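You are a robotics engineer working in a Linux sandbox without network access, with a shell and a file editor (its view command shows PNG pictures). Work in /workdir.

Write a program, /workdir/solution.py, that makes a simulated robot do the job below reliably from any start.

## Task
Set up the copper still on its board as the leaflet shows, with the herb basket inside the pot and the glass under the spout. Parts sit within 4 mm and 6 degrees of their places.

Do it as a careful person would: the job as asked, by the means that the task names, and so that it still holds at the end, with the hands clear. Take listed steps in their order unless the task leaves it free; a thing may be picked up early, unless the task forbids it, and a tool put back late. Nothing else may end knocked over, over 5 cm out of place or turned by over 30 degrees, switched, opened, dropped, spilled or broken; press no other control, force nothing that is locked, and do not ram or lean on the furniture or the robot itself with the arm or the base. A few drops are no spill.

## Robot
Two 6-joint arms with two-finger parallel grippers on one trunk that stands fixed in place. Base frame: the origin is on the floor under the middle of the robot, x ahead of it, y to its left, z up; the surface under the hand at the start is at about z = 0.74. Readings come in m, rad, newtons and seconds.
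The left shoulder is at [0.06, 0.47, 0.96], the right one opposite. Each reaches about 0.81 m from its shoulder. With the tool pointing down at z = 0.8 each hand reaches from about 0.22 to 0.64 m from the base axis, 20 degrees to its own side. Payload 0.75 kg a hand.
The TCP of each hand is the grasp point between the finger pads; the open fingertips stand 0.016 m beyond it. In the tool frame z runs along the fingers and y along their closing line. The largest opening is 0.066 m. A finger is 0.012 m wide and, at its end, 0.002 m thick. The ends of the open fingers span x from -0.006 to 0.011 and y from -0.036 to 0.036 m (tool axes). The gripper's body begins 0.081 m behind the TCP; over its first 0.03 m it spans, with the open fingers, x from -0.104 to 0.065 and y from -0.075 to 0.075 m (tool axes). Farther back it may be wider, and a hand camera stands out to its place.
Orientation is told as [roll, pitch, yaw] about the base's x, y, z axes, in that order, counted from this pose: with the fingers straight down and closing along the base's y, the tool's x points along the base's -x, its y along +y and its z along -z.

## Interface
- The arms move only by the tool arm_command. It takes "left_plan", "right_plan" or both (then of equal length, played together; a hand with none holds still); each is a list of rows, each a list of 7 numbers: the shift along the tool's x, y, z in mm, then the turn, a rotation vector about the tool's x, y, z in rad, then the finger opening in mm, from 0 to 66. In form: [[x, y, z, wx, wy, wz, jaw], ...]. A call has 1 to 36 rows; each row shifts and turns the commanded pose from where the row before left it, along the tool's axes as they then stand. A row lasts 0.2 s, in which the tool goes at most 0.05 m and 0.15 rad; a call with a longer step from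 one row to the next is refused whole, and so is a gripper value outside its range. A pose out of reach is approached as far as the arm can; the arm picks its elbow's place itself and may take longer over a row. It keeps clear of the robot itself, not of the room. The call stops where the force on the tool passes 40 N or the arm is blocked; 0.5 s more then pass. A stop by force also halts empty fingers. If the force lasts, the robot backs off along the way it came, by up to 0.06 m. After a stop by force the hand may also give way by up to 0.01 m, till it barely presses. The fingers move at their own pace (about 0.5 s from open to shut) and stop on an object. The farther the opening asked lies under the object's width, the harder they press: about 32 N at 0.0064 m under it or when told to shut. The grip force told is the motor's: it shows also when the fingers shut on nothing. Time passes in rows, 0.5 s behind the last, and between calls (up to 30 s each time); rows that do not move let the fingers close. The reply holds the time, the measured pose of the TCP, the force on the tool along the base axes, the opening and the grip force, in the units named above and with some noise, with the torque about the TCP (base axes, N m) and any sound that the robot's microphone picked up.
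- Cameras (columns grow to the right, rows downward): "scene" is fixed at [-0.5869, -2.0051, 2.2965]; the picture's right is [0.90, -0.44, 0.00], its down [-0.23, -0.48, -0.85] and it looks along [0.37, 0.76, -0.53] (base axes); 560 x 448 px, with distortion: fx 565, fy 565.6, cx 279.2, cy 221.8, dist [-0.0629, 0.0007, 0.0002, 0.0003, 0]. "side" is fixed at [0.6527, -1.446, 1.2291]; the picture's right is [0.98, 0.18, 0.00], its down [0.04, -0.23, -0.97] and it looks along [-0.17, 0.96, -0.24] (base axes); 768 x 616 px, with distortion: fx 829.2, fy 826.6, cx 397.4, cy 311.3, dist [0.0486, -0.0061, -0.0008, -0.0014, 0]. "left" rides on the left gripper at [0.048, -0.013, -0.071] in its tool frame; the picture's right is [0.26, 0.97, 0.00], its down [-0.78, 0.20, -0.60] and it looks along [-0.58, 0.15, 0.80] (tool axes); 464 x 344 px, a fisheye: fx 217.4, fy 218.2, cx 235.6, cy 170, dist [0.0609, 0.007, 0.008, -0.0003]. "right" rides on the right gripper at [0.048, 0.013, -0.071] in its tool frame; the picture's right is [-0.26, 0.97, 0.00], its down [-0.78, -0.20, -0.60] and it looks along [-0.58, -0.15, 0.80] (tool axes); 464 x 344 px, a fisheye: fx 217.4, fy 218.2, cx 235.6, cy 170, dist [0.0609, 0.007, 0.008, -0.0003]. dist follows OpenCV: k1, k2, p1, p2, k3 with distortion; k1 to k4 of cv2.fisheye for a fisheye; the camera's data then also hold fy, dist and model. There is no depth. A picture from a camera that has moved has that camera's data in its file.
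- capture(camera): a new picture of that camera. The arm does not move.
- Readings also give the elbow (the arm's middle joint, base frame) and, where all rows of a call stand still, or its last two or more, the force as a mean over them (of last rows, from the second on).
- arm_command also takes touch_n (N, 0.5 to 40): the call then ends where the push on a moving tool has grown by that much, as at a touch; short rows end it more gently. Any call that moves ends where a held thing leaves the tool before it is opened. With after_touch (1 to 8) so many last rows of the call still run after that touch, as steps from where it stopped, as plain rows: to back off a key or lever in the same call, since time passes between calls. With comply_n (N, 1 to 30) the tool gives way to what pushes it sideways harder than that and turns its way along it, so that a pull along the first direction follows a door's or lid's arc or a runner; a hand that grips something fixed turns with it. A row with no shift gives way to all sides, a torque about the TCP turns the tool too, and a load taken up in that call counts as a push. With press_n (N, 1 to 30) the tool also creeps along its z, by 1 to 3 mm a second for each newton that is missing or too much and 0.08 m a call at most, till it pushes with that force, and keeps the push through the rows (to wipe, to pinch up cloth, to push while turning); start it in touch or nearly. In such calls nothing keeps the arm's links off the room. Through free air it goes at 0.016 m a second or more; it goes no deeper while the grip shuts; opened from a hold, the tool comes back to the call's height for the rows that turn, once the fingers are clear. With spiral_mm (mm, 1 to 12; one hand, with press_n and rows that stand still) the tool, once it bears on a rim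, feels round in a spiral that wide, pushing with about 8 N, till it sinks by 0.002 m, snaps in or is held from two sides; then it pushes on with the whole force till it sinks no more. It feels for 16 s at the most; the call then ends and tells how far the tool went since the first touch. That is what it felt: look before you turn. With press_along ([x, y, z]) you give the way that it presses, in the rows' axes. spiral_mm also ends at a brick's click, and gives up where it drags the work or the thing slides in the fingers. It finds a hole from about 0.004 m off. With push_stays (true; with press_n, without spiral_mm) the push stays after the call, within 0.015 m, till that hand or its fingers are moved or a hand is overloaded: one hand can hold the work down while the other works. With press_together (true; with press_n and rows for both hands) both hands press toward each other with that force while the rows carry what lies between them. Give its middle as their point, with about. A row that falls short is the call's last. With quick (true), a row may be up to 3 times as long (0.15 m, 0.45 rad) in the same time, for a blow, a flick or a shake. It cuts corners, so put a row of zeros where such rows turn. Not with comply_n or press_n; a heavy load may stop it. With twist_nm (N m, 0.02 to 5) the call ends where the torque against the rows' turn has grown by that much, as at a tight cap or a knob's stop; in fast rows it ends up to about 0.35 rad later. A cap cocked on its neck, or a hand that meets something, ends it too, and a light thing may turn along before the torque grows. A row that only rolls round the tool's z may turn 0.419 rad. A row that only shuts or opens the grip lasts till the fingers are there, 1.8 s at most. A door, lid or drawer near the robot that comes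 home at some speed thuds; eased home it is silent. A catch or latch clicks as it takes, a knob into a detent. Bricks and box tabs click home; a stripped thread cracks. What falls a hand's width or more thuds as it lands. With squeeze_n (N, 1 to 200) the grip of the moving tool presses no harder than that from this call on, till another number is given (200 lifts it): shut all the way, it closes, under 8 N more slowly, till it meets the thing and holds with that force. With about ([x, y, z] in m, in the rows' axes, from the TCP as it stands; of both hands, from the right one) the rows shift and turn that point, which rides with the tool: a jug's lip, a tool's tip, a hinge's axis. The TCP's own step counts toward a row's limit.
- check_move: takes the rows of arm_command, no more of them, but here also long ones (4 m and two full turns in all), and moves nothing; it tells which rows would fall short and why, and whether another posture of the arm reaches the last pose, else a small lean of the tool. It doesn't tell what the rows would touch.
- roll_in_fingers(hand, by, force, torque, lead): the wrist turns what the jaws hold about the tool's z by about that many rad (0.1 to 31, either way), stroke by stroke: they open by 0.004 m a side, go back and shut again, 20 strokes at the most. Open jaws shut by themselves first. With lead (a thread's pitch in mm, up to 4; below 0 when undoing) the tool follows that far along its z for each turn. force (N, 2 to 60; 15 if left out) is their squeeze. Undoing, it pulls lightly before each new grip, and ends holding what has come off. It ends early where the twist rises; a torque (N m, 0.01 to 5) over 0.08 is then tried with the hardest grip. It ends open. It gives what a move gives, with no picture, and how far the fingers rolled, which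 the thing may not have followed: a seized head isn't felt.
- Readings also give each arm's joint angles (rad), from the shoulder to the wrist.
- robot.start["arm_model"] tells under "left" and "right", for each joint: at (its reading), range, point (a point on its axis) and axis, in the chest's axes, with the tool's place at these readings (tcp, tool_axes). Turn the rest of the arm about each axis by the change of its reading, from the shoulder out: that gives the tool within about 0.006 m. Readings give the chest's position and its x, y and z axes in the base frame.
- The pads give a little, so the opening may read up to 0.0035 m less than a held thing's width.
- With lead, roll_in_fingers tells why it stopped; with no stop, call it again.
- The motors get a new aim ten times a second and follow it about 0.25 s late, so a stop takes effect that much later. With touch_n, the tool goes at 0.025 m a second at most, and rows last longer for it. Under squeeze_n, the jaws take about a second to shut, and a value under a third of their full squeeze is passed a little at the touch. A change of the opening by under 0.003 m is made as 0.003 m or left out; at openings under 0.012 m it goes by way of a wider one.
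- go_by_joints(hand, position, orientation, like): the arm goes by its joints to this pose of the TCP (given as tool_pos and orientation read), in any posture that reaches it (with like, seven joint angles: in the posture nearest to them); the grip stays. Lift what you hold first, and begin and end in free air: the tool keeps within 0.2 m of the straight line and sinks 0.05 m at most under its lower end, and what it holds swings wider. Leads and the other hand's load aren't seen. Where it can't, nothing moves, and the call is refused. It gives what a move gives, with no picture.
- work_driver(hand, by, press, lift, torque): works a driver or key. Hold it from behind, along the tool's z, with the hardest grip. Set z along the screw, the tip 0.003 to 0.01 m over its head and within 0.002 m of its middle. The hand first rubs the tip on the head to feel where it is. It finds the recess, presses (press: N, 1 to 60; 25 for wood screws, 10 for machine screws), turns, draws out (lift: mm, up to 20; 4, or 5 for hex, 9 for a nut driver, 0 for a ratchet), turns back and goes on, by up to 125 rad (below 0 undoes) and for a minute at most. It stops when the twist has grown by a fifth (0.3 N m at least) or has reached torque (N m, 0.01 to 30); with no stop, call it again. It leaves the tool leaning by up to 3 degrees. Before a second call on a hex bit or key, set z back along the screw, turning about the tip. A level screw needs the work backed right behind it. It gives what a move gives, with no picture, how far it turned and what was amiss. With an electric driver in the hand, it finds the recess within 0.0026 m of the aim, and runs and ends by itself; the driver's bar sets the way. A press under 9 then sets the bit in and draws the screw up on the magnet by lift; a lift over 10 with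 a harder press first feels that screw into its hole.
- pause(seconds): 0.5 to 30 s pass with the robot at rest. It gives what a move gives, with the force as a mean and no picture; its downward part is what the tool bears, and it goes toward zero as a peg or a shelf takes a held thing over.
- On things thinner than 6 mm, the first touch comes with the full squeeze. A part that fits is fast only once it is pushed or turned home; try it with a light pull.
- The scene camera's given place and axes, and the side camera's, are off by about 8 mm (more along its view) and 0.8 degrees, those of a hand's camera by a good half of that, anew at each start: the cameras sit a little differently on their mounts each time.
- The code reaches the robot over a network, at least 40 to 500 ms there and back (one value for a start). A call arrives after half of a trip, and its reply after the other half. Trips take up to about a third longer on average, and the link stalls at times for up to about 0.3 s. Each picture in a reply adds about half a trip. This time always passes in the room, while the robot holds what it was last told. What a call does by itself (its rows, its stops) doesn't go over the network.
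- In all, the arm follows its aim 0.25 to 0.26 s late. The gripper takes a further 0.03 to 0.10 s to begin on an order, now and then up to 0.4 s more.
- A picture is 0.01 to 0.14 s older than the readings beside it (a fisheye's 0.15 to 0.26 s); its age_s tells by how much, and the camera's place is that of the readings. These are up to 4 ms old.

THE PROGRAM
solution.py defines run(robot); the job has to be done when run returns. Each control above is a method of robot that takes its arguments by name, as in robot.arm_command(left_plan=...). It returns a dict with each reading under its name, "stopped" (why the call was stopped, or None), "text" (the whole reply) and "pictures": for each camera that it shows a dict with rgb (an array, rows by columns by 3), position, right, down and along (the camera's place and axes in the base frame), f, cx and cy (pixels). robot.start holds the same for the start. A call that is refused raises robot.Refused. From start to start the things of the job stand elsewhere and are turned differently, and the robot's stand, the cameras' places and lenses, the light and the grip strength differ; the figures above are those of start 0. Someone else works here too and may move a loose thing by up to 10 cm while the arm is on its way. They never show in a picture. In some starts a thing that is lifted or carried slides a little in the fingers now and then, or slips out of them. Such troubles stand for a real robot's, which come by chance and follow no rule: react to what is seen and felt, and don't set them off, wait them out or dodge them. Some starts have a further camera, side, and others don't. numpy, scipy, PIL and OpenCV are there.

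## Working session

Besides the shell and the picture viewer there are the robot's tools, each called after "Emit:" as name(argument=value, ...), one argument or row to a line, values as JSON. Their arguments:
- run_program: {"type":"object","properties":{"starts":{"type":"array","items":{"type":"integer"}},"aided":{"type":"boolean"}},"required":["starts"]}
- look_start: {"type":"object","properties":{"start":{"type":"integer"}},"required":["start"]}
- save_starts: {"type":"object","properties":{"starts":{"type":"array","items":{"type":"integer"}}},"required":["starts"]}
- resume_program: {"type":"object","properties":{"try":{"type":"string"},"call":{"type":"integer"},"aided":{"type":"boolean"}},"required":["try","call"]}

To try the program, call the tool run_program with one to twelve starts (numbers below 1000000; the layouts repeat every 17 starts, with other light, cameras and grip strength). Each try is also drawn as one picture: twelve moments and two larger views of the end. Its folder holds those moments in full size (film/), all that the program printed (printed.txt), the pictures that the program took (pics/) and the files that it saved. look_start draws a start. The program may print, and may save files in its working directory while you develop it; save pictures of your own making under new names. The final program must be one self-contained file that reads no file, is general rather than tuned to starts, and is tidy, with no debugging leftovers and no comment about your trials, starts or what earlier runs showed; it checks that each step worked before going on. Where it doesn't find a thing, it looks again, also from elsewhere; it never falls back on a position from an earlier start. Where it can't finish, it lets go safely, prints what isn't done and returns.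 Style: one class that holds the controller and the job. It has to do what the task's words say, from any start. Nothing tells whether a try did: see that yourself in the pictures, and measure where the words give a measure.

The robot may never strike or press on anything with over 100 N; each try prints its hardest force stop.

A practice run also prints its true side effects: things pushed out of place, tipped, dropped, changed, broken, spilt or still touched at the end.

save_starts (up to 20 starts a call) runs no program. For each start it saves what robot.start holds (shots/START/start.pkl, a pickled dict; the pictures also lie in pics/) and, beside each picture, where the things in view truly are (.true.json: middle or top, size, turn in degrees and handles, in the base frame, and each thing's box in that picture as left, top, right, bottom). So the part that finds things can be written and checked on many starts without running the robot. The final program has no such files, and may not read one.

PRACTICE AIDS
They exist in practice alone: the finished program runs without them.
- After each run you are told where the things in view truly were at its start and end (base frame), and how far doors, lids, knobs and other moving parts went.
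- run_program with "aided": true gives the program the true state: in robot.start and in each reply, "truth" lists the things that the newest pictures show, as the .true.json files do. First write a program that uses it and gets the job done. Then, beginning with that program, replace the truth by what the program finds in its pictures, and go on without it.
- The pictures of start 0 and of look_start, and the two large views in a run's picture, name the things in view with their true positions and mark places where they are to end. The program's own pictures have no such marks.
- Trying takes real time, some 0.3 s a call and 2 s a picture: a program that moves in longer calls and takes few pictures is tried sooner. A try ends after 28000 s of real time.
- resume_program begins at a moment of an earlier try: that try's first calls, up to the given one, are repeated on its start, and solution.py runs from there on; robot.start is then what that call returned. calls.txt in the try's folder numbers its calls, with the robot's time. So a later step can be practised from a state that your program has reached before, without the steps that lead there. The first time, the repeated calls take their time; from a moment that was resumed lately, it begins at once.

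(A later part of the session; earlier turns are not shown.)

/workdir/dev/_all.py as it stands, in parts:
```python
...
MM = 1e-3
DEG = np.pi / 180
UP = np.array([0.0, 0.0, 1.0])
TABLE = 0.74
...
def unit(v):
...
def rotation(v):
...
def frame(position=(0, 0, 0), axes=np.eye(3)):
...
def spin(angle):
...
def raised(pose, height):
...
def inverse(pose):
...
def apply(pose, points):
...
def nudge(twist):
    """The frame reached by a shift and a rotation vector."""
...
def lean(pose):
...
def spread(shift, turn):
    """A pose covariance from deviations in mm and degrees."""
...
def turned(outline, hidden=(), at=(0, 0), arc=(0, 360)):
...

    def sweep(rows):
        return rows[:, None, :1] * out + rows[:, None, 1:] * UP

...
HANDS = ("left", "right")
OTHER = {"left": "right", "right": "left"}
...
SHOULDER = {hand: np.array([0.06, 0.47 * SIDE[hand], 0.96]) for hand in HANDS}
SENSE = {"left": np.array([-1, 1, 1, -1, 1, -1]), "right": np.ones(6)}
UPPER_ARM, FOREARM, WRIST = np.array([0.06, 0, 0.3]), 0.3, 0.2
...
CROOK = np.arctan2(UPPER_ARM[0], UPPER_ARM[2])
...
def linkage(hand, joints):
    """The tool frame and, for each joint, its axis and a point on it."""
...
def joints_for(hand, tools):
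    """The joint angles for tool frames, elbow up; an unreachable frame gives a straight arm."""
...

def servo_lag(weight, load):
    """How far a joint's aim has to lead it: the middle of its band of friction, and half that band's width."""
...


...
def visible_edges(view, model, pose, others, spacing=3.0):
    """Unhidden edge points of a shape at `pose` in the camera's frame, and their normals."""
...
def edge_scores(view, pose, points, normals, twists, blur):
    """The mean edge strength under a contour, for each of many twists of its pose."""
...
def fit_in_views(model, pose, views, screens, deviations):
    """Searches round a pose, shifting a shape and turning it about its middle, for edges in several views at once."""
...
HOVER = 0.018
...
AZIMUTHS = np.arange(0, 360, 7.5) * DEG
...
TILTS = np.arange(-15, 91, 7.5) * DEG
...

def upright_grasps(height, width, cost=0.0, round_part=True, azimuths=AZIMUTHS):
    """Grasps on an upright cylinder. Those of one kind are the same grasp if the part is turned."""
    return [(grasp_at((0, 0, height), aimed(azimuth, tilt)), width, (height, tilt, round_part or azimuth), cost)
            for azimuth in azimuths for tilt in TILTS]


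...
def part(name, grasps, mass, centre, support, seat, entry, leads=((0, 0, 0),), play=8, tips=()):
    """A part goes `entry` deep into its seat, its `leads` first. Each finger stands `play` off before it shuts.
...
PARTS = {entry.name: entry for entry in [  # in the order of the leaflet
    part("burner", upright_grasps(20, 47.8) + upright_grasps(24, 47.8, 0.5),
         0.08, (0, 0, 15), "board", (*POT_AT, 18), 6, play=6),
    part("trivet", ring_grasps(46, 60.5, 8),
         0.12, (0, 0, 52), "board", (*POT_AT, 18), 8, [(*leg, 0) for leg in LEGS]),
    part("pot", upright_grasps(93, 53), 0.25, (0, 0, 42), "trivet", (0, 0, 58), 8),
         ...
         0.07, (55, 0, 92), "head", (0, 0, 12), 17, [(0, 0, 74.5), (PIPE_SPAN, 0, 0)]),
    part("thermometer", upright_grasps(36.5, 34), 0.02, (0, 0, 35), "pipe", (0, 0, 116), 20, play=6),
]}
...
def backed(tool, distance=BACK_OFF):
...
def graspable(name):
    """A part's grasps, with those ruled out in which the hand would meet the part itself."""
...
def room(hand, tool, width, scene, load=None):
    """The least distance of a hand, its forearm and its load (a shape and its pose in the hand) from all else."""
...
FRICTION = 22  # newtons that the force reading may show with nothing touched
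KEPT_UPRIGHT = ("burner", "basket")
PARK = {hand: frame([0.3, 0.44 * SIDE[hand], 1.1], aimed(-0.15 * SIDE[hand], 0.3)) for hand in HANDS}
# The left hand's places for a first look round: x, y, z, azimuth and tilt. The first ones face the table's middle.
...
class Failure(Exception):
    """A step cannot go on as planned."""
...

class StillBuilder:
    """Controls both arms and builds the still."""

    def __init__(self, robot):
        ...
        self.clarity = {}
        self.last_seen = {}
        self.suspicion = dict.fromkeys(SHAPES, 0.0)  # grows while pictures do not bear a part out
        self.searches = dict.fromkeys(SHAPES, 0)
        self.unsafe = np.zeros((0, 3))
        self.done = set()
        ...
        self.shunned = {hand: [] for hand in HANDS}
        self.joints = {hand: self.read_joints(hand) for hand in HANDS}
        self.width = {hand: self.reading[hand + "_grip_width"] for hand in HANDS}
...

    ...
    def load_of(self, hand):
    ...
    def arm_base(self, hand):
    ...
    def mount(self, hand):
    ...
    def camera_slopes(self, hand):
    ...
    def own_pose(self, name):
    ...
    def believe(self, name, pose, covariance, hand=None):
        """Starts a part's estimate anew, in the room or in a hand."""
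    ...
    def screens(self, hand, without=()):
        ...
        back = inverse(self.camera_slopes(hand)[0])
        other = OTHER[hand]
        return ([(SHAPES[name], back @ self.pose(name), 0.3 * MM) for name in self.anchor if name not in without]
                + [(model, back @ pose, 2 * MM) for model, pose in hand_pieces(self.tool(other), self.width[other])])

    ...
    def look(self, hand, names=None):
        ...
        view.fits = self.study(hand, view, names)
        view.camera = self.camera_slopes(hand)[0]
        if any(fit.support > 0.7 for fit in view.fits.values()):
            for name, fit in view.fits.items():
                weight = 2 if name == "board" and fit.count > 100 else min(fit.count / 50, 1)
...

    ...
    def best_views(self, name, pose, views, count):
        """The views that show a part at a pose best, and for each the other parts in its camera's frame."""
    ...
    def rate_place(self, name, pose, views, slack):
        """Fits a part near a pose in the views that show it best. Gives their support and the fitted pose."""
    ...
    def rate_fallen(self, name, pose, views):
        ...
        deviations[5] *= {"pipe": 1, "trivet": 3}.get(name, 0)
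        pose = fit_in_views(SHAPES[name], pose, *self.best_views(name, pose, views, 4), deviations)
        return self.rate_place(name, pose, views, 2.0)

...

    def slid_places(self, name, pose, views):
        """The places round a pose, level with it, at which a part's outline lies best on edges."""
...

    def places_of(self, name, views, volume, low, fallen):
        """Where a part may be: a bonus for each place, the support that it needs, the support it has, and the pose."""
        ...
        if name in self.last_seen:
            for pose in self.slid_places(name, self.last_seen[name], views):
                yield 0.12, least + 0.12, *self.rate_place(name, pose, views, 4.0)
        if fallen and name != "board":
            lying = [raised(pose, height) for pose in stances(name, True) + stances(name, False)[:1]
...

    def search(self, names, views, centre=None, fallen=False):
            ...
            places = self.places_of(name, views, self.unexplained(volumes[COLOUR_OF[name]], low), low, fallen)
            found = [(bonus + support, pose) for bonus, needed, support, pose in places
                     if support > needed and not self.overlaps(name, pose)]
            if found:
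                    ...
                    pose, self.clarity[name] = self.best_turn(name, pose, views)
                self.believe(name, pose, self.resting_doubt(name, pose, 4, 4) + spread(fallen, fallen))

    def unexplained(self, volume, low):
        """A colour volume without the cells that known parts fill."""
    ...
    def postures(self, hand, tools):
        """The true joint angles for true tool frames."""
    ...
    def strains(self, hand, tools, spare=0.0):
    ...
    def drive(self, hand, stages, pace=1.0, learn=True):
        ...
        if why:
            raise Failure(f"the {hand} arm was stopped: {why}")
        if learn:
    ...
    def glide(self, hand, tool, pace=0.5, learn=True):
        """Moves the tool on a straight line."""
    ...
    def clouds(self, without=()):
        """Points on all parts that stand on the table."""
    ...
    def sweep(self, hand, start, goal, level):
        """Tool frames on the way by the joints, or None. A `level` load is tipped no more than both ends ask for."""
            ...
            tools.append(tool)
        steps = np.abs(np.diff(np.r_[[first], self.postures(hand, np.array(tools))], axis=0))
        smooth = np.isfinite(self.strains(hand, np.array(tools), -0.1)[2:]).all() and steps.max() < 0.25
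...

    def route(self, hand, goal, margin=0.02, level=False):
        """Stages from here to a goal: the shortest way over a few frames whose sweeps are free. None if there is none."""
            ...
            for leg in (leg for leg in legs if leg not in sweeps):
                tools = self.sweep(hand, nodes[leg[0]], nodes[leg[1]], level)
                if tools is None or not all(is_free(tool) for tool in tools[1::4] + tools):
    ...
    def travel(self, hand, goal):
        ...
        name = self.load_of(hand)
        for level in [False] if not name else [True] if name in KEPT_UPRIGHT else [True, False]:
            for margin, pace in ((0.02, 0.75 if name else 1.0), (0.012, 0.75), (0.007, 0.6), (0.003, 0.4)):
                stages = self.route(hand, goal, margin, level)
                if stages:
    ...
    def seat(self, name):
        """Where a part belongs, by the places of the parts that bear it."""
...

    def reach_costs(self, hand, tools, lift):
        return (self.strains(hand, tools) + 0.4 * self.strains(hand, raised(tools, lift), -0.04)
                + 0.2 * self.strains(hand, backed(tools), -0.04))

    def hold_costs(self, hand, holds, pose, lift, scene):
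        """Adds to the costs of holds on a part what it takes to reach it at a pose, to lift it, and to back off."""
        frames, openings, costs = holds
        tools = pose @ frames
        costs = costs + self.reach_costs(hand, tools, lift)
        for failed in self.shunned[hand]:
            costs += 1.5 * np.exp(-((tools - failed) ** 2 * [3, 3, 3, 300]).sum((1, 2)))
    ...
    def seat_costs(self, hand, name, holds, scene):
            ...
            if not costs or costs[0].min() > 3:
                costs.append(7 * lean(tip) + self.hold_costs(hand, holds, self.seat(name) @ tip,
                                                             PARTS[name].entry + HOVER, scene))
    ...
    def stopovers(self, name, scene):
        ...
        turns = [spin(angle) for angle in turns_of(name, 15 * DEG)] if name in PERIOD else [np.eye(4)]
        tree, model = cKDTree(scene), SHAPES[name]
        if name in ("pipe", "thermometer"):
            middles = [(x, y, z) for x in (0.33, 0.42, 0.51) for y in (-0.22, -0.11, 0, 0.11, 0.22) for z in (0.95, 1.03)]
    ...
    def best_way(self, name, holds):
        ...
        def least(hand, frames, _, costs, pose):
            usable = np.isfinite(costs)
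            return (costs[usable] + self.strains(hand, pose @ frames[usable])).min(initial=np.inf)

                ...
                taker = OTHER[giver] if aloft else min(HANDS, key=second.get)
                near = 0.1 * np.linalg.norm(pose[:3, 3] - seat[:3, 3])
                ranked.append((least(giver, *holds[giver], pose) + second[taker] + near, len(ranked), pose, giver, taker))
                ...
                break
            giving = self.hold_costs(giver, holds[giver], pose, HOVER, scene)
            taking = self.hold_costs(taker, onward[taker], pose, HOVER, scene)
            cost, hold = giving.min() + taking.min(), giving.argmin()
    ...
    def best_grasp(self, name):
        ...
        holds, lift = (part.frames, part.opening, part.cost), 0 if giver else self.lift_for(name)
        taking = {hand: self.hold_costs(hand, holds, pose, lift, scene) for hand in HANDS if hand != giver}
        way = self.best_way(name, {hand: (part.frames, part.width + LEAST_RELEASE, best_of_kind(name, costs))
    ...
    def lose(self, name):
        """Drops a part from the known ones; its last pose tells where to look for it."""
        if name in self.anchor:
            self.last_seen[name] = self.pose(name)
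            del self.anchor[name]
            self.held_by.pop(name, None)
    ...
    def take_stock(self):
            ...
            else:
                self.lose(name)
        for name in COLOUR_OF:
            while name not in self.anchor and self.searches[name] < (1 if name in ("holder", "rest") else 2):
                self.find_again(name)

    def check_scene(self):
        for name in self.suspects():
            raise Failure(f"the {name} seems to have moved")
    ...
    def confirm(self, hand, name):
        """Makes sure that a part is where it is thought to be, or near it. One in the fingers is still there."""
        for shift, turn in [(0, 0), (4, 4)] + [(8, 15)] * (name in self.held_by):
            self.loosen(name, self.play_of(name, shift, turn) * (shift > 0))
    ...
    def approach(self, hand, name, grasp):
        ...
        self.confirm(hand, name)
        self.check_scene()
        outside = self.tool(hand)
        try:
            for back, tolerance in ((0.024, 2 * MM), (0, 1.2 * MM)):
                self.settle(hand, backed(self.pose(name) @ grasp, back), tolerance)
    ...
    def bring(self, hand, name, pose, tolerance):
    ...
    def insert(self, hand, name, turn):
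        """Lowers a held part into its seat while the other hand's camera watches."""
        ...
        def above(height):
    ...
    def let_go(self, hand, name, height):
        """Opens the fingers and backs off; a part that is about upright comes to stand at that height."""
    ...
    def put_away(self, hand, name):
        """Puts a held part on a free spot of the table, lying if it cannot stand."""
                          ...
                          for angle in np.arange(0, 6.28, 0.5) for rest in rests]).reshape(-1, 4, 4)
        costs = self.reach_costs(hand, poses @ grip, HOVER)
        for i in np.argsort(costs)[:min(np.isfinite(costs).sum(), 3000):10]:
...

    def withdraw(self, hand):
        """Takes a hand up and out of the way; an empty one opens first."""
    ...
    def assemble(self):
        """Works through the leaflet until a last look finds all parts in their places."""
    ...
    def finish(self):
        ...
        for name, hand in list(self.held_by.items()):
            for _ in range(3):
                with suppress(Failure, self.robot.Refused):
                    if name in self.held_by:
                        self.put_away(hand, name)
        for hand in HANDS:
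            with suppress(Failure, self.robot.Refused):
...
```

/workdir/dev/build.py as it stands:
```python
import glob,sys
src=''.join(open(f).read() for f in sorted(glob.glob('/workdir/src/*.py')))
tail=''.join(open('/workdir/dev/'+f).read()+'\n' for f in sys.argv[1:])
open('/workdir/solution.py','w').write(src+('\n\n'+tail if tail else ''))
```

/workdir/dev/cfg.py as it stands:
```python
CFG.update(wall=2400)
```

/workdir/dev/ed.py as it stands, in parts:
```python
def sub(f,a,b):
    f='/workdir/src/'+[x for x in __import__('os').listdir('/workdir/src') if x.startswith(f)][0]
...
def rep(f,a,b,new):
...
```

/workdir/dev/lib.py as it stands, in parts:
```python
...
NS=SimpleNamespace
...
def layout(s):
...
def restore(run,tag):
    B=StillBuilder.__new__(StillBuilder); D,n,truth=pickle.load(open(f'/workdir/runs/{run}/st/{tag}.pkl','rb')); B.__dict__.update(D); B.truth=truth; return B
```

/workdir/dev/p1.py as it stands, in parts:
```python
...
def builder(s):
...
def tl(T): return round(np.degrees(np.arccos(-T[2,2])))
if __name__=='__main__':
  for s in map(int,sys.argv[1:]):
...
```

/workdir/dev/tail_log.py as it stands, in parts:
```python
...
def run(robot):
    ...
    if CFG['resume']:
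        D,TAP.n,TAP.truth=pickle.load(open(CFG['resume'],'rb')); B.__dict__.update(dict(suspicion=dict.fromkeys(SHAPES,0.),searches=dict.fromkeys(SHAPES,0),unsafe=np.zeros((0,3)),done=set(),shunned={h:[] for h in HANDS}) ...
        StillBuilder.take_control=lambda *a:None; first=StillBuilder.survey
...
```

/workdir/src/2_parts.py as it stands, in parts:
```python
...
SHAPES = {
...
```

```bash
cd /workdir; cp -r src src_018; cd dev; cat > e1.py <<'E'
from ed import *
# shoulder load
sub('3_','''def servo_lag(''','''def shoulder_torques(hand, tools, mass):
    """What the arm and a load at the tool ask of the shoulder, in N m, for many tool frames."""
    joints = joints_for(hand, tools) * SENSE[hand]
    outward = np.stack([np.cos(joints[..., 0]), np.sin(joints[..., 0])], -1)
    elbow = np.linalg.norm(UPPER_ARM) * np.sin(joints[..., 1] + CROOK)
    wrist, palm, load = ((((tools @ [0, 0, -back, 1])[..., :2] - SHOULDER[hand][:2]) * outward).sum(-1)
                         for back in (WRIST, 0.12, 0))
    return 9.8 * (0.8 * elbow + 0.4 * wrist + 0.7 * palm + mass * load)


def servo_lag(''')
sub('6d','''    def reach_costs(self, hand, tools, lift):
        return (self.strains(hand, tools) + 0.4 * self.strains(hand, raised(tools, lift), -0.04)
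                + 0.2 * self.strains(hand, backed(tools), -0.04))

    def hold_costs(self, hand, holds, pose, lift, scene):
        """Adds to the costs of holds on a part what it takes to reach it at a pose, to lift it, and to back off."""
        frames, openings, costs = holds
        tools = pose @ frames
        costs = costs + self.reach_costs(hand, tools, lift)
''','''    def bearing_costs(self, hand, name, tools):
        """How awkward it is to bear a part at tool frames; far out, the shoulder can hardly lift it."""
        overload = shoulder_torques(hand, tools, PARTS[name].mass) - self.easy_torque[hand]
        return self.strains(hand, tools) + 4 * np.maximum(overload, 0) ** 2

    def reach_costs(self, hand, name, tools, lift):
        return (self.bearing_costs(hand, name, tools) + 0.4 * self.strains(hand, raised(tools, lift), -0.04)
                + 0.2 * self.strains(hand, backed(tools), -0.04))

    def hold_costs(self, hand, name, holds, pose, lift, scene):
        """Adds to the costs of holds on a part what it takes to reach it at a pose, to lift it, and to back off."""
        frames, openings, costs = holds
        tools = pose @ frames
        costs = costs + self.reach_costs(hand, name, tools, lift)
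''')
sub('6d','self.hold_costs(hand, holds, self.seat(name) @ tip,','self.hold_costs(hand, name, holds, self.seat(name) @ tip,')
sub('6d','self.hold_costs(giver, holds[giver]','self.hold_costs(giver, name, holds[giver]')
sub('6d','self.hold_costs(taker, onward','self.hold_costs(taker, name, onward')
sub('6d','self.hold_costs(hand, holds, pose, lift, scene) for','self.hold_costs(hand, name, holds, pose, lift, scene) for')
sub('6d','self.strains(hand, pose @ frames[usable]))','self.bearing_costs(hand, name, pose @ frames[usable]))')
sub('6e','self.reach_costs(hand, poses @ grip, HOVER)','self.reach_costs(hand, name, poses @ grip, HOVER)')
sub('6a','''        self.joints = {hand: self.read''','''        self.easy_torque = dict.fromkeys(HANDS, EASY_TORQUE)
        self.joints = {hand: self.read''')
sub('6a','''KEPT_UPRIGHT = ("burner", "basket")
''','''EASY_TORQUE = 9.1  # N m that a shoulder lifts without trouble
# How far a part may be tipped on its way: some would spill, and the heavy ones would swing in the fingers.
MOST_TIPPING = {"burner": 0, "basket": 0, "pot": 25 * DEG, "cooler": 25 * DEG}
''')
# sweeps
rep('6c','    def sweep(','        steps = np.abs','''    def sweep(self, hand, start, goal, tipping):
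        """Tool frames on the way by the joints, or None. A load is tipped at most so much more than the ends ask."""
        first, last = self.postures(hand, np.array([start, goal]))
        base, tools = self.arm_base(hand), []
        for t in np.linspace(0, 1, int(np.abs((last - first) * [1, 1, 1, 0.5, 0.5, 0.4]).max() / 0.03) + 2)[1:]:
            tool = base @ linkage(hand, first + t * (last - first)).tool
            up = tool[:3, :3] @ unit((1 - t) * start[2, :3] + t * goal[2, :3])
            excess = np.arccos(np.clip(up[2], -1, 1)) - tipping
            if excess > 0:
                righted = rotation(unit(np.cross(up, UP)) * excess) @ tool[:3, :3]
                tool = frame(apply(tool, -UP * WRIST), righted) @ frame(UP * WRIST)
            tools.append(tool)
''')
sub('6c','margin=0.02, level=False','margin=0.02, tipping=np.pi')
sub('6c','nodes[leg[1]], level)','nodes[leg[1]], tipping)')
sub('6c','''        for level in [False] if not name else [True] if name in KEPT_UPRIGHT else [True, False]:
''','''        for tipping in [t for t in (0, 25 * DEG, np.pi) if t <= MOST_TIPPING.get(name, np.pi)] if name else [np.pi]:
''')
sub('6c','self.route(hand, goal, margin, level)','self.route(hand, goal, margin, tipping)')
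sub('6c','''raise Failure(f"the {hand} arm was stopped: {why}")''','''raise Stopped(hand, why)''')
sub('6a','''class StillBuilder:''','''class Stopped(Failure):
    """An arm did not go all the way."""

    def __init__(self, hand, why):
        super().__init__(f"the {hand} arm was stopped: {why}")
        self.hand = hand


class StillBuilder:''')
# in-hand
sub('6e','[(8, 15)] * (name in self.held_by)','[(8, 15), (4, 25)] * (name in self.held_by)')
sub('6e','''            self.check_scene()
            self.bring(hand, name, above(''','''            self.check_scene()
            if lean(inverse(above(0)) @ self.pose(name)) > 12 * DEG:
                raise Failure(f"the {name} has turned in the fingers")
            self.bring(hand, name, above(''')
sub('6e','''    def withdraw(self''','''    def lay_off(self, hand, name):
        """Lowers a held part straight onto whatever is under it, and lets go."""
        tool, scene, load = self.tool(hand), self.scene(hand), (SHAPES[name], self.own_pose(name))
        while room(hand, tool, self.width[hand], scene, load) > MM:
            tool = raised(tool, -MM)
        with suppress(Failure):
            self.glide(hand, tool, 0.3, learn=False)
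        self.let_go(hand, name, (tool @ load[1])[2, 3])

    def give_way(self, hand, name):
        """After a stop under a heavy load: asks less of the shoulder from now on, and stands a low part down."""
        torque = shoulder_torques(hand, self.tool(hand), PARTS[name].mass)
        if torque > EASY_TORQUE:
            self.easy_torque[hand] = min(self.easy_torque[hand], torque - 1)
            if self.pose(name)[2, 3] < TABLE + 0.016:
                self.lay_off(hand, name)

    def withdraw(self''')
sub('6e','''                self.lose(name)
        for hand in HANDS:
            if not self.load_of(hand):
''','''                self.lose(name)
            elif isinstance(failure, Stopped) and failure.hand == hand:
                with suppress(Failure):
                    self.give_way(hand, name)
        for hand in HANDS:
            if not self.load_of(hand):
''')
sub('6e','''            for _ in range(3):
                with suppress(Failure, self.robot.Refused):
                    if name in self.held_by:
                        self.put_away(hand, name)
''','''            for way in (self.put_away, self.put_away, self.lay_off):
                with suppress(Failure, self.robot.Refused):
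                    if name in self.held_by:
                        way(hand, name)
''')
# thermometer
sub('5_','''round_part=True, azimuths=AZIMUTHS):''','''round_part=True, azimuths=AZIMUTHS, tilts=TILTS):''')
sub('5_','''            for azimuth in azimuths for tilt in TILTS]''','''            for azimuth in azimuths for tilt in tilts]''')
sub('5_','''    part("thermometer", upright_grasps(36.5, 34), 0.02,''','''    part("thermometer", upright_grasps(36.5, 34) + upright_grasps(12, 4.4, 0.3, tilts=np.arange(120, 181, 15) * DEG),
         0.02,''')
sub('6d','''        tree, model = cKDTree(scene), SHAPES[name]
''','''        if name == "thermometer":
            turns += [spin(way) @ frame(axes=rotation([0, tilt * DEG, 0])) for way in AZIMUTHS[::6] for tilt in (45, 90)]
        tree, model = cKDTree(scene), SHAPES[name]
''')
sub('6d','''near = 0.1 * np.linalg.norm(pose[:3, 3] - seat[:3, 3])''','''near = 0.1 * np.linalg.norm(pose[:3, 3] - seat[:3, 3]) + 0.2 * lean(pose)''')
rep('6b','    def slid_places','    def places_of','''    def slid_places(self, name, poses, views):
        """The places round some poses, level with them, at which a part's outline lies best on edges."""
        steps, turns = np.arange(-40, 41, 4) * MM, np.arange(-8, 9, 2) * DEG if name in PERIOD else [0]
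        moves = np.array([[(x, y, 0), (0, 0, turn)] for x in steps for y in steps for turn in turns])
        places = []
        for pose, x, y in product(poses, (-0.075, 0, 0.075), (-0.075, 0, 0.075)):
            start, scores, twists = frame([x, y, 0]) @ pose, np.zeros(len(moves)), (moves @ pose[:3, :3]).reshape(-1, 6)
            for view, others in zip(*self.best_views(name, start, views, 4)):
                local = inverse(view.camera) @ start
                points, normals = visible_edges(view, SHAPES[name], local, others, 6.0)
                if len(points) > 8:
                    scores += edge_scores(view, local, points, normals, twists, 3.0) - 0.3
            places.append((scores.max(), start @ nudge(twists[scores.argmax()])))
        return [pose for _, pose in sorted(places, key=lambda place: -place[0])[:4]]

''')
sub('6b','''            for pose in self.slid_places(name, self.last_seen[name], views):
                yield 0.12, least + 0.12, *self.rate_place(name, pose, views, 4.0)
''','''            for pose in self.slid_places(name, [self.last_seen[name]], views):
                yield 0.12, least + 0.12, *self.rate_place(name, pose, views, 4.0)
            for poses in TOPPLED.get(name, ()):
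                for pose in self.slid_places(name, frame([*self.last_seen[name][:2, 3], 0]) @ poses, views):
                    yield 0.08, least + 0.12, *self.rate_place(name, pose, views, 4.0)
''')
open('/workdir/src/2_parts.py','a').write('''

# A thermometer that has toppled may hide its white dial: it lies on the dial, on the rim, or on rim and tip.
TOPPLED = {"thermometer": [np.array([spin(angle) @ laid("thermometer", [tilt * DEG, 0, 0]) for angle in angles])
                           for tilt, angles in ((180, [0]), (90, np.arange(0, 6.28, 0.35)),
                                                (64, np.arange(0, 6.28, 0.35)))]}
''')
E
python e1.py; cat f4.py
```

```text
from f3 import *
run,tag,tag2,n=sys.argv[1:5]
L=restore(run,tag).pose(n); B=restore(run,tag2); V=views_of(run,sys.argv[5].split(',')); T=[v.d['truth'][n][1] for v in V if n in v.d['truth']][-1]
B.anchor.pop(n,None); B.last_seen={n:L}
print(run,n,'true',T[:3,3]*100,heading(T)/DEG,'last',L[:3,3]*100)
po=B.places_of
def places(*a):
    for b,need,s,p in po(*a):
        if s>need-.05: print('   bonus %.2f need %.2f support %.2f'%(b,need,s),p[:3,3]*100,round(heading(p)/DEG),round(lean(p)/DEG))
        yield b,need,s,p
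B.places_of=places; t=time.time()
B.search([n],V,apply(L,middle_of(n)),True); print('  ->',B.pose(n)[:3,3]*100,heading(B.pose(n))/DEG,lean(B.pose(n))/DEG,'%.0fs'%(time.time()-t))
```

```bash
cd /workdir/dev; export OMP_NUM_THREADS=1 OPENBLAS_NUM_THREADS=1; ls ../runs/018_start18/st | tr '\n' ' ' | cut -c1-400; echo; python f4.py 018_start18 c433 c443 thermometer 445,447,449; python v.py 018_start18 449n 452n 455 462n
```

```text
basket.pkl burner.pkl c107.pkl c137.pkl c149.pkl c178.pkl c192.pkl c262.pkl c276.pkl c303.pkl c316.pkl c341.pkl c361.pkl c392.pkl c405.pkl c433.pkl c443.pkl c46.pkl c460.pkl c470.pkl c525.pkl c535.pkl c545.pkl c555.pkl c565.pkl c575.pkl c585.pkl c595.pkl c604.pkl c613.pkl c623.pkl c632.pkl c65.pkl c95.pkl cooler.pkl drives.pkl end.pkl glass.pkl head.pkl pipe.pkl pot.pkl thermometer.pkl trivet.pkl 

018_start18 thermometer true [ 55.5 -35.5  74. ] -42.0 last [ 47.22 -44.62  74.  ]
   bonus 0.08 need 0.54 support 0.75 [ 53.27 -37.02  78.2 ] 0 180
   bonus -0.11 need 0.50 support 0.48 [ 38.08 -72.6   79.46] -6 137
  -> [ 53.27 -37.02  78.2 ] 0.0 180.0 4s
```

View /workdir/dev/a.png

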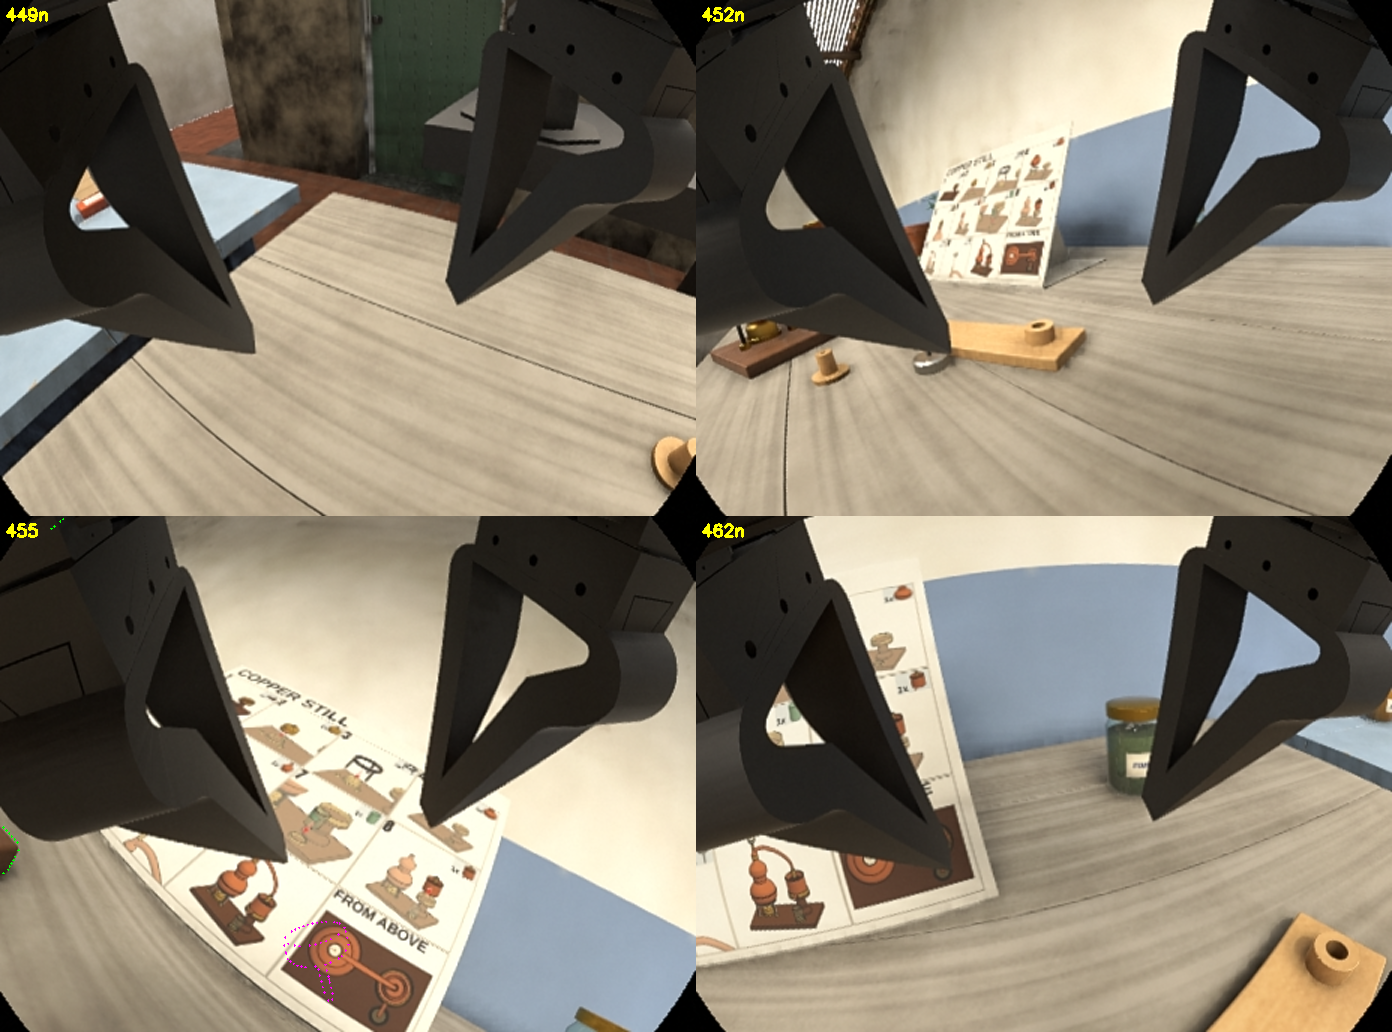

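```bash
cd /workdir/dev; export OMP_NUM_THREADS=1 OPENBLAS_NUM_THREADS=1; cat > e2.py <<'E'
from ed import *
sub('6d','''        other = OTHER[hand]
        scene = np.concatenate([self.scene(hand)]''','''        if not subjects:  # a search needs the whole picture round the target
            costs -= 8 * (ways * (tools @ self.mount(hand))[:, :3, 2]).sum(1)
        other = OTHER[hand]
        scene = np.concatenate([self.scene(hand)]''')
sub('6b','''        pose = fit_in_views(SHAPES[name], pose, *self.best_views(name, pose, views, 4), deviations)
        return self.rate_place(name, pose, views, 2.0)''','''        best, screens = self.best_views(name, pose, views, 4)
        if len(best) < 2:
            return 0, pose
        return self.rate_place(name, fit_in_views(SHAPES[name], pose, best, screens, deviations), views, 2.0)''')
sub('6b','''            found = [(bonus + support, pose) for bonus, needed, support, pose in places
                     if support''','''            found = [(bonus + support - 0.2 * sum(np.linalg.norm(pose[:3, 3] - mirage) < 0.02
                                                  for mirage in self.mirages[name]), pose)
                     for bonus, needed, support, pose in places if support''')
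sub('6b','''spread(fallen, fallen))
''','''spread(fallen, fallen))
                self.unproven.add(name)
''')
sub('6a','''        self.last_seen = {}
''','''        self.last_seen = {}
        self.unproven = set()  # found by a search, and not borne out by a new picture yet
        self.mirages = {name: [] for name in SHAPES}
''')
sub('6a','''        view.camera = self.camera_slopes(hand)[0]
        if any(''','''        view.camera = self.camera_slopes(hand)[0]
        self.unproven -= {name for name, fit in view.fits.items() if fit.good}
        if any(''')
sub('6e','''            self.last_seen[name] = self.pose(name)
''','''            if name in self.unproven:
                self.mirages[name].append(self.pose(name)[:3, 3])
            if name not in self.unproven or name not in self.last_seen:
                self.last_seen[name] = self.pose(name)
''')
E
python e2.py
sed -i 's/B.__dict__.update(D); B.truth=truth/B.__dict__.update(unproven=set(),mirages={n:[] for n in SHAPES},easy_torque=dict.fromkeys(HANDS,EASY_TORQUE)); B.__dict__.update(D); B.truth=truth/' lib.py
sed -i 's/shunned={h:\[\] for h in HANDS}))/shunned={h:[] for h in HANDS},unproven=set(),mirages={n:[] for n in SHAPES},easy_torque=dict.fromkeys(HANDS,EASY_TORQUE)))/' tail_log.py
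cat > p2.py <<'E'
# kinematic stand-in: python dev/p2.py layout[:seed] ...
from p1 import *
import io,contextlib
def play(s,seed=None,flip=None):
    B=builder(s); ev=[]; note=''
    if seed is not None:
        R=np.random.default_rng(seed)
        for k in range(200):
            n=R.choice(['board','board','board','pot','cooler','head','trivet','glass','burner','basket','thermometer','rest']); a=R.uniform(0,6.28); d=R.uniform(.04,.1); M=frame([d*np.cos(a),d*np.sin(a),0])
            ns=[n]+['pipe']*(n=='rest'); c=np.concatenate([apply(M@B.pose(m),SHAPES[m].cloud) for m in ns])
            if c[:,0].min()>.24 and c[:,0].max()<.74 and cKDTree(B.clouds(ns)[:,:2]).query(c[:,:2])[0].min()>.012:
                for m in ns: B.believe(m,M@B.pose(m),spread(1,1))
                note=f'{n}{V2(M[:2,3])}'; break
        if n=='thermometer' or flip: 
            T=TOPPLED['thermometer'][R.integers(3) if flip is None else flip-1]; B.believe('thermometer',frame([*B.pose('thermometer')[:2,3],0])@T[R.integers(len(T))],spread(1,1)); note+=' toppled %d'%round(lean(B.pose('thermometer'))/DEG)
    B.clarity['cooler']=99; st=NS(t=0,lean=0,room=1)
    def drive(hand,stages,pace=1,learn=True):
        n=B.load_of(hand); T=np.array([t for x in stages for t in x]); q=np.r_[[B.joints[hand]],B.postures(hand,T)]
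        up=np.diff(q[:,1])<-.002
        if up.any(): st.t=max(st.t,shoulder_torques(hand,T,PARTS[n].mass if n else 0)[up].max())
        if n: st.lean=max(st.lean,max(lean(t@B.own_pose(n)) for t in T))
        B.joints[hand]=q[-1]
        if not n: B.width[hand]=B.jaw[hand]
    def set_jaw(hand,o,**k):
        B.jaw[hand]=o
        if o>0: B.width[hand]=o
        elif not B.load_of(hand): B.width[hand]=st.w
    pick=B.pick
    def mypick(h,n,i): st.w=PARTS[n].width[i]; ev.append(f'{h[0]}{tl(B.pose(n)@PARTS[n].frames[i])}'); pick(h,n,i)
    good=NS(good=True,support=.8)
    B.drive,B.set_jaw,B.pick=drive,set_jaw,mypick
    B.look=lambda h,*a:NS(fits={n:good for n in B.anchor})
    def again(n): B.believe(n,B.last_seen[n],spread(1,1)); B.searches[n]=0
    B.find_again=again
    rec=B.recover
    def recover(f): ev.append('!'+str(f).replace('the ','')[:24]); rec(f)
    B.recover=recover; adv=B.advance; cur=[None]
    def close():
        if cur[0]: ev.append((f'T{st.t:.1f} ' if st.t>9.5 else '')+(f'L{st.lean/DEG:.0f} ' if st.lean>.1 and cur[0] not in('pipe','thermometer') else '')+'|')
        st.t=st.lean=0
    def advance(n):
        if n!=cur[0]: close(); cur[0]=n; ev.append(n[:3])
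        adv(n)
    B.advance=advance; t=time.time()
    if flip:
        for n in list(PARTS)[:-1]: B.believe(n,B.seat(n),spread(1,1))
    try:
        with contextlib.redirect_stdout(io.StringIO()): B.assemble()
        close()
    except Impasse as e: ev.append('IMPASSE')
    out=[]
    for e in ev:
        if out and out[-1][0]==e: out[-1][1]+=1
        else: out.append([e,1])
    print(s,seed,note,'%.0fs'%(time.time()-t),' '.join(e+(f'x{k}' if k>1 else '') for e,k in out),flush=True); return B
def V2(x): return '(%.0f,%.0f)'%tuple(x*100)
if __name__=='__main__':
    for a in sys.argv[1:]: play(*map(int,a.split(':')))
E
cd ..; (timeout 570 python dev/p2.py 0 1 2 3 4 5 6 7 8 > dev/p2a.txt 2>&1 &) ; timeout 570 python dev/p2.py 9 10 11 12 13 14 15 16 > dev/p2b.txt 2>&1; sleep 5; cat dev/p2a.txt dev/p2b.txt
```

```text
0 None  33s bur l53 | tri l45 | pot l75 L25 | bas l68 | hea l68 | gla r8 | coo r15 | pip r45 | the r60 |
1 None  26s bur l30 | tri l30 | pot l38 | bas l38 | hea l45 | gla r38 | coo r45 | pip r38 | the r30 |
9 None  38s bur l60 | tri l45 | pot l82 L25 | bas l68 | hea l75 | gla r15 | coo r30 | pip r90 | the l68 |
10 None  55s bur l38 | tri l38 | pot l75 | bas l45 | hea l60 | gla l30 L13 | coo r45 | pip r52 | the r68 |
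Traceback (most recent call last):
  File "/workdir/dev/p2.py", line 58, in <module>
    for a in sys.argv[1:]: play(*map(int,a.split(':')))
                           ~~~~^^^^^^^^^^^^^^^^^^^^^^^^
  File "/workdir/dev/p2.py", line 48, in play
    with contextlib.redirect_stdout(io.StringIO()): B.assemble()
                                                    ~~~~~~~~~~^^
  File "/workdir/dev/_all.py", line 2279, in assemble
    self.advance(name) if name else self.review()
    ~~~~~~~~~~~~^^^^^^
  File "/workdir/dev/p2.py", line 43, in advance
    adv(n)
    ~~~^^^
  File "/workdir/dev/_all.py", line 2217, in advance
    self.take_stock()
    ~~~~~~~~~~~~~~~^^
  File "/workdir/dev/_all.py", line 1920, in take_stock
    self.find_again(name)
    ~~~~~~~~~~~~~~~^^^^^^
  File "/workdir/dev/p2.py", line 33, in again
    def again(n): B.believe(n,B.last_seen[n],spread(1,1)); B.searches[n]=0
                              ~~~~~~~~~~~^^^
KeyError: 'holder'
```

```bash
cd /workdir; cat dev/p2a.txt | cut -c1-250; pgrep -af p2.py
```

```text
2 None  50s bur l30 | tri l30 | pot l38 | bas l38 | hea l45 | gla r45 | coo r82 L25 | pip r90 | the l60 |
3 None  53s bur l15 r15 | tri l0 r45 | pot r75 T9.9 | bas r68 | hea r30 | gla r15 | coo r0 | pip r23 | the r53 |
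4 None  78s bur l60 | tri l0 r38 | pot l15 r45 | bas l75 | hea l82 L25 | gla l38 | coo r30 | pip r23 l90 | the r60 |
5 None  62s bur l60 | tri l45 | pot l82 | bas l68 | hea l82 | gla l38 | coo r45 | pip r15 l82 | the r8 l48 |
6 None  28s bur l60 | tri l38 | pot l75 L25 | bas r38 | hea l52 | gla r38 | coo r15 | pip r38 | the r52 |
7 None  50s bur l15 | tri l8 | pot l23 | bas l23 | hea l45 | gla r68 L24 | coo r0 l75 | pip r82 | the r68 |
8 None  40s bur l52 | tri l38 | pot l75 | bas l52 | hea l53 | gla r15 | coo r15 | pip r75 | the r52 |
```

```bash
cd /workdir; export OMP_NUM_THREADS=1 OPENBLAS_NUM_THREADS=1; (timeout 560 python dev/p2.py $(for s in 0 1 2 3 4 5 6 7 8 9 10 11; do echo $s:$((s+100)):1; done) > dev/p2a.txt 2>&1 &) ; timeout 560 python dev/p2.py $(for s in 0 1 2 3 4 5 6 7 8 9 10 11; do echo $s:$((s+100)):$((2+s%2)); done) > dev/p2b.txt 2>&1; while pgrep -f p2.py >/dev/null; do sleep 3; done; cat dev/p2a.txt dev/p2b.txt | cut -c1-200
```

```text
0 100 basket(-5,-3) toppled 180 5s the r30 l48 |
1 101 rest(5,-1) toppled 180 7s the r45 l28 |
2 102 head(-8,-5) toppled 180 4s the r45 l28 |
3 103 pot(-2,8) toppled 180 21s the !no hand can bring thermox16 IMPASSE
4 104 burner(-2,-5) toppled 180 5s the r45 l48 |
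5 105 pot(5,-0) toppled 180 4s the r45 l48 |
6 106 trivet(5,1) toppled 180 6s the r30 l46 |
7 107 glass(-1,-7) toppled 180 7s the r45 l34 |
8 108 basket(-9,1) toppled 180 5s the r45 l51 |
9 109 head(-8,-1) toppled 180 5s the r30 l48 |
10 110 thermometer(5,4) toppled 180 17s the !no hand can bring thermox16 IMPASSE
11 111 head(3,6) toppled 180 12s the r45 l39 |
0 100 basket(-5,-3) toppled 90 2s the r24 |
1 101 rest(5,-1) toppled 64 3s the r13 |
2 102 head(-8,-5) toppled 90 19s the l33 |
3 103 pot(-2,8) toppled 64 2s the r4 |
4 104 burner(-2,-5) toppled 90 2s the r17 |
5 105 pot(5,-0) toppled 64 2s the r26 |
6 106 trivet(5,1) toppled 90 2s the r0 |
7 107 glass(-1,-7) toppled 64 3s the r11 |
8 108 basket(-9,1) toppled 90 2s the r0 |
9 109 head(-8,-1) toppled 64 2s the r26 |
10 110 thermometer(5,4) toppled 90 17s the !no hand can bring thermox16 IMPASSE
11 111 head(3,6) toppled 64 5s the r34 |
```

```bash
cd /workdir; export OMP_NUM_THREADS=1 OPENBLAS_NUM_THREADS=1; sed -i 's/upright_grasps(12, 4.4, 0.3, tilts=np.arange(120, 181, 15) \* DEG)/upright_grasps(12, 4.4, 0.3, tilts=np.pi - TILTS)/' src/5_grasps.py; python - <<'E'
import sys; sys.path.insert(0,'dev')
from p1 import *
for s in range(17): print(s,layout(s)['thermometer'][:2,3],end='; ')
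E
echo; timeout 560 python dev/p2.py 3:103:1 10:110:1 10:110:2 10:111:1 10:111:3
```

```text
0 [ 0.64 -0.3 ]; 1 [ 0.5  -0.43]; 2 [ 0.41 -0.12]; 3 [ 0.47 -0.45]; 4 [ 0.5  -0.25]; 5 [ 0.48 -0.32]; 6 [ 0.39 -0.35]; 7 [ 0.51 -0.39]; 8 [ 0.39 -0.22]; 9 [ 0.32 -0.13]; 10 [ 0.63 -0.02]; 11 [ 0.65 -0.18]; 12 [ 0.61 -0.12]; 13 [ 0.36 -0.22]; 14 [ 0.7  -0.44]; 15 [ 0.62 -0.11]; 16 [ 0.29 -0.27]; 
3 103 pot(-2,8) toppled 180 35s the !no hand can bring thermox16 IMPASSE
10 110 thermometer(5,4) toppled 180 21s the !no hand can bring thermox16 IMPASSE
10 110 thermometer(5,4) toppled 90 22s the !no hand can bring thermox16 IMPASSE
10 111 head(3,6) toppled 180 45s the r52 !right arm finds no free x4 l51 |
10 111 head(3,6) toppled 64 22s the !no hand can bring thermox16 IMPASSE
```

```bash
cd /workdir; export OMP_NUM_THREADS=1 OPENBLAS_NUM_THREADS=1; cat > dev/p3.py <<'E'
from p2 import *
for a in sys.argv[1:]:
    B=play(*map(int,a.split(':'))); n='thermometer'; P=B.pose(n) if n in B.anchor else B.last_seen[n]; B.believe(n,P,spread(1,1)); part=graspable(n); scene=B.clouds([n])
    print(P[:3,3],{m:round(1e3*cKDTree(apply(B.pose(m),SHAPES[m].cloud)).query(apply(P,SHAPES[n].cloud))[0].min()) for m in B.anchor if m in('board','rest','holder')})
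    for h in HANDS:
        r=B.reach_costs(h,n,P@part.frames,HOVER)+part.cost; c=B.hold_costs(h,n,(part.frames,part.opening,part.cost),P,HOVER,scene); print(h,np.isfinite(r).sum(),np.isfinite(c).sum(),c.min(), 'best room',max([min(room(h,t,part.opening[i],scene) for t in (P@part.frames[i],backed(P@part.frames[i]))) for i in np.flatnonzero(np.isfinite(r))],default=0))
E
timeout 500 python dev/p3.py 3:103:1 10:110:1 10:111:3
```

```text
3 103 pot(-2,8) toppled 180 36s the !no hand can bring thermox16 IMPASSE
[ 0.47 -0.45  0.78] {'board': 164, 'holder': 87, 'rest': 24}
left 0 0 inf best room 0
right 633 423 0.30171961419790194 best room 0.02300000000000002
10 110 thermometer(5,4) toppled 180 22s the !no hand can bring thermox16 IMPASSE
[0.68 0.02 0.78] {'board': 121, 'holder': 296, 'rest': 265}
left 0 0 inf best room 0
right 0 0 inf best room 0
10 111 head(3,6) toppled 64 22s the !no hand can bring thermox16 IMPASSE
[ 0.62 -0.01  0.74] {'board': 73, 'holder': 230, 'rest': 207}
left 0 0 inf best room 0
right 16 0 inf best room -0.006475078663299327
```

```bash
cd /workdir; export OMP_NUM_THREADS=1 OPENBLAS_NUM_THREADS=1; sed -i "s/\['board','board','board','pot'/['board']*12+['pot'/" dev/p2.py; (python dev/p2.py $(for s in 0 1 2 3 4 5 6 7 8 9 10 11 12 13 14 15 16; do echo $s:$((s+200)); done) > dev/p2a.txt 2>&1 &) ; python dev/p2.py $(for s in 0 1 2 3 4 5 6 7 8 9 10 11 12 13 14 15 16; do echo $s:$((s+300)); done) > dev/p2b.txt 2>&1; while pgrep -f p2.py >/dev/null; do sleep 3; done; cat dev/p2a.txt dev/p2b.txt | cut -c1-260
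```

```text
Still running in the background as job /tmp/bash_jobs.1000/2c4aaa58110f (pid 8191).
```

```bash
cd /workdir; cat dev/p2a.txt dev/p2b.txt | sed 's/ | /|/g' | cut -c1-220
```

```text
0 200 board(-6,-1) 27s bur l38|tri l38|pot l75 L25|bas l68|hea l53|gla r0|coo r0|pip r38|the r52 |
1 201 board(9,0) 40s bur r52|tri l38|pot l75|bas l53|hea l52|gla r68 L25|coo r30 l82 L25|pip r68|the r53 |
2 202 burner(1,-7) 42s bur l30|tri l30|pot l38|bas l38|hea l45|gla r45|coo r82 L25|pip r90|the l60 |
3 203 board(-3,4) 43s bur l0 r23|tri l0 r30|pot r68 T9.9|bas r68|hea r30|gla l38|coo r0|pip r23|the r53 |
4 204 trivet(3,-7) 65s bur l60|tri l0 r38|pot l15 r45|bas l75|hea l82 L25|gla l38|coo r30|pip r23 l90|the r60 |
5 205 thermometer(2,6) toppled 180 47s bur l60|tri l45|pot l82|bas l68|hea l82|gla l38|coo r45|pip r15 l82|the r30 l87 |
6 206 basket(-4,8) 25s bur l60|tri l38|pot l75 L25|bas l52|hea l52|gla r38|coo r15|pip r38|the r52 |
7 207 head(-7,-4) 52s bur l15|tri l8|pot l23|bas l23|hea l30|gla r68 L24|coo r0 l75|pip r82|the r68 |
8 208 basket(-2,-5) 45s bur l52|tri l38|pot l75|bas l52|hea l53|gla r15|coo r15|pip r75|the r52 |
9 209 head(-7,-4) 32s bur l60|tri l45|pot l82 L25|bas l75|hea l75|gla r15|coo r30|pip r90|the l68 |
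10 210 trivet(-3,-3) 51s bur l30|tri l38|pot l75|bas l45|hea l60|gla l30 L13|coo r45|pip r52|the r68 |
11 211 basket(4,6) 30s bur l23|tri l15|pot l30|bas l38|hea l38|gla r15|coo r38|pip r30|the r38 |
12 212 burner(-5,-2) 24s bur l30|tri l23|pot l38|bas l38|hea l45|gla r15|coo r15|pip r68|the r60 |
13 213 cooler(-5,4) 25s bur l15|tri l8|pot l23|bas l52|hea l30|gla r8|coo r15|pip r45|the r60 |
14 214 board(-4,2) 21s bur r30|tri l30|pot l38|bas l38|hea l82 T9.6|gla r38|coo r0|pip r30|the r45 |
15 215 basket(10,3) 22s bur l23|tri l15|pot l23|bas l30|hea r60 T9.5|gla r15|coo r15|pip r45|the r60 |
16 216 rest(-1,-6) 27s bur l30|tri l23|pot l30|bas l38|hea l45|gla r15|coo r23|pip r75|the r60 |
0 300 board(-6,-2) 23s bur l38|tri l38|pot l75|bas l68|hea l53|gla r0|coo r0|pip r30|the r52 |
1 301 board(2,6) 31s bur l23|tri l15|pot l23|bas l30|hea l38|gla r52|coo r38 l38|pip r68|the r53 |
2 302 glass(-3,-10) 42s bur l30|tri l30|pot l38|bas l38|hea l45|gla r45|coo r82 L25|pip r90|the l60 |
3 303 board(-8,4) 47s bur l0 r23|tri l0 r30|pot r75 T9.9|bas r68|hea r30|gla l30|coo r0|pip r15|the r38 |
4 304 glass(5,-4) 64s bur l60|tri l0 r38|pot l15 r45|bas l75|hea l82 L25|gla l38|coo r30|pip r23 l90|the r60 |
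5 305 pot(7,5) 60s bur l60|tri l45|pot l82|bas l75|hea l82|gla l38|coo r45|pip r15 l82|the r8 l48 |
6 306 burner(-2,5) 26s bur l60|tri l38|pot l75 L25|bas r38|hea l52|gla r38|coo r15|pip r38|the r52 |
7 307 cooler(4,-3) 47s bur l15|tri l8|pot l23|bas l23|hea l45|gla r68 L8|coo r0 l75|pip r82|the r68 |
8 308 cooler(-9,-3) 45s bur l52|tri l38|pot l75|bas l52|hea l53|gla r15|coo r15|pip r75|the r52 |
9 309 pot(9,4) 28s bur l60|tri l45|pot l82 T9.5|bas l68|hea l75|gla r15|coo r30|pip r90|the l68 |
10 310 burner(4,-2) 54s bur l38|tri l38|pot l75|bas l45|hea l60|gla l30 L13|coo r45|pip r52|the r68 |
11 311 board(-1,-5) 31s bur r30|tri l30|pot l38|bas l38|hea l45|gla r15|coo r23|pip r23|the r38 |
12 312 cooler(-2,6) 25s bur l30|tri l23|pot l38|bas l38|hea l45|gla r15|coo r15|pip r68|the r60 |
13 313 cooler(-6,4) 25s bur l15|tri l8|pot l23|bas l52|hea l30|gla r8|coo r15|pip r45|the r60 |
14 314 pot(-9,-2) 24s bur r30|tri l38|pot l75 L25|bas l45|hea l82 T9.6|gla r45|coo r0|pip r30|the r45 |
15 315 cooler(4,-4) 21s bur l23|tri l15|pot l23|bas l38|hea r60 T9.5|gla r15|coo r15|pip r45|the r60 |
16 316 rest(-5,-0) 28s bur l30|tri l23|pot l30|bas l38|hea l45|gla r15|coo r23|pip r75|the r60 |
```

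```bash
cd /workdir; python dev/build.py tail_log.py; rm -rf runs/01[0-4]_*/v runs/00*_*/v; df -h /workdir | tail -1
```

```text
/dev/vda        252G  4.5G   77G   6% /
```

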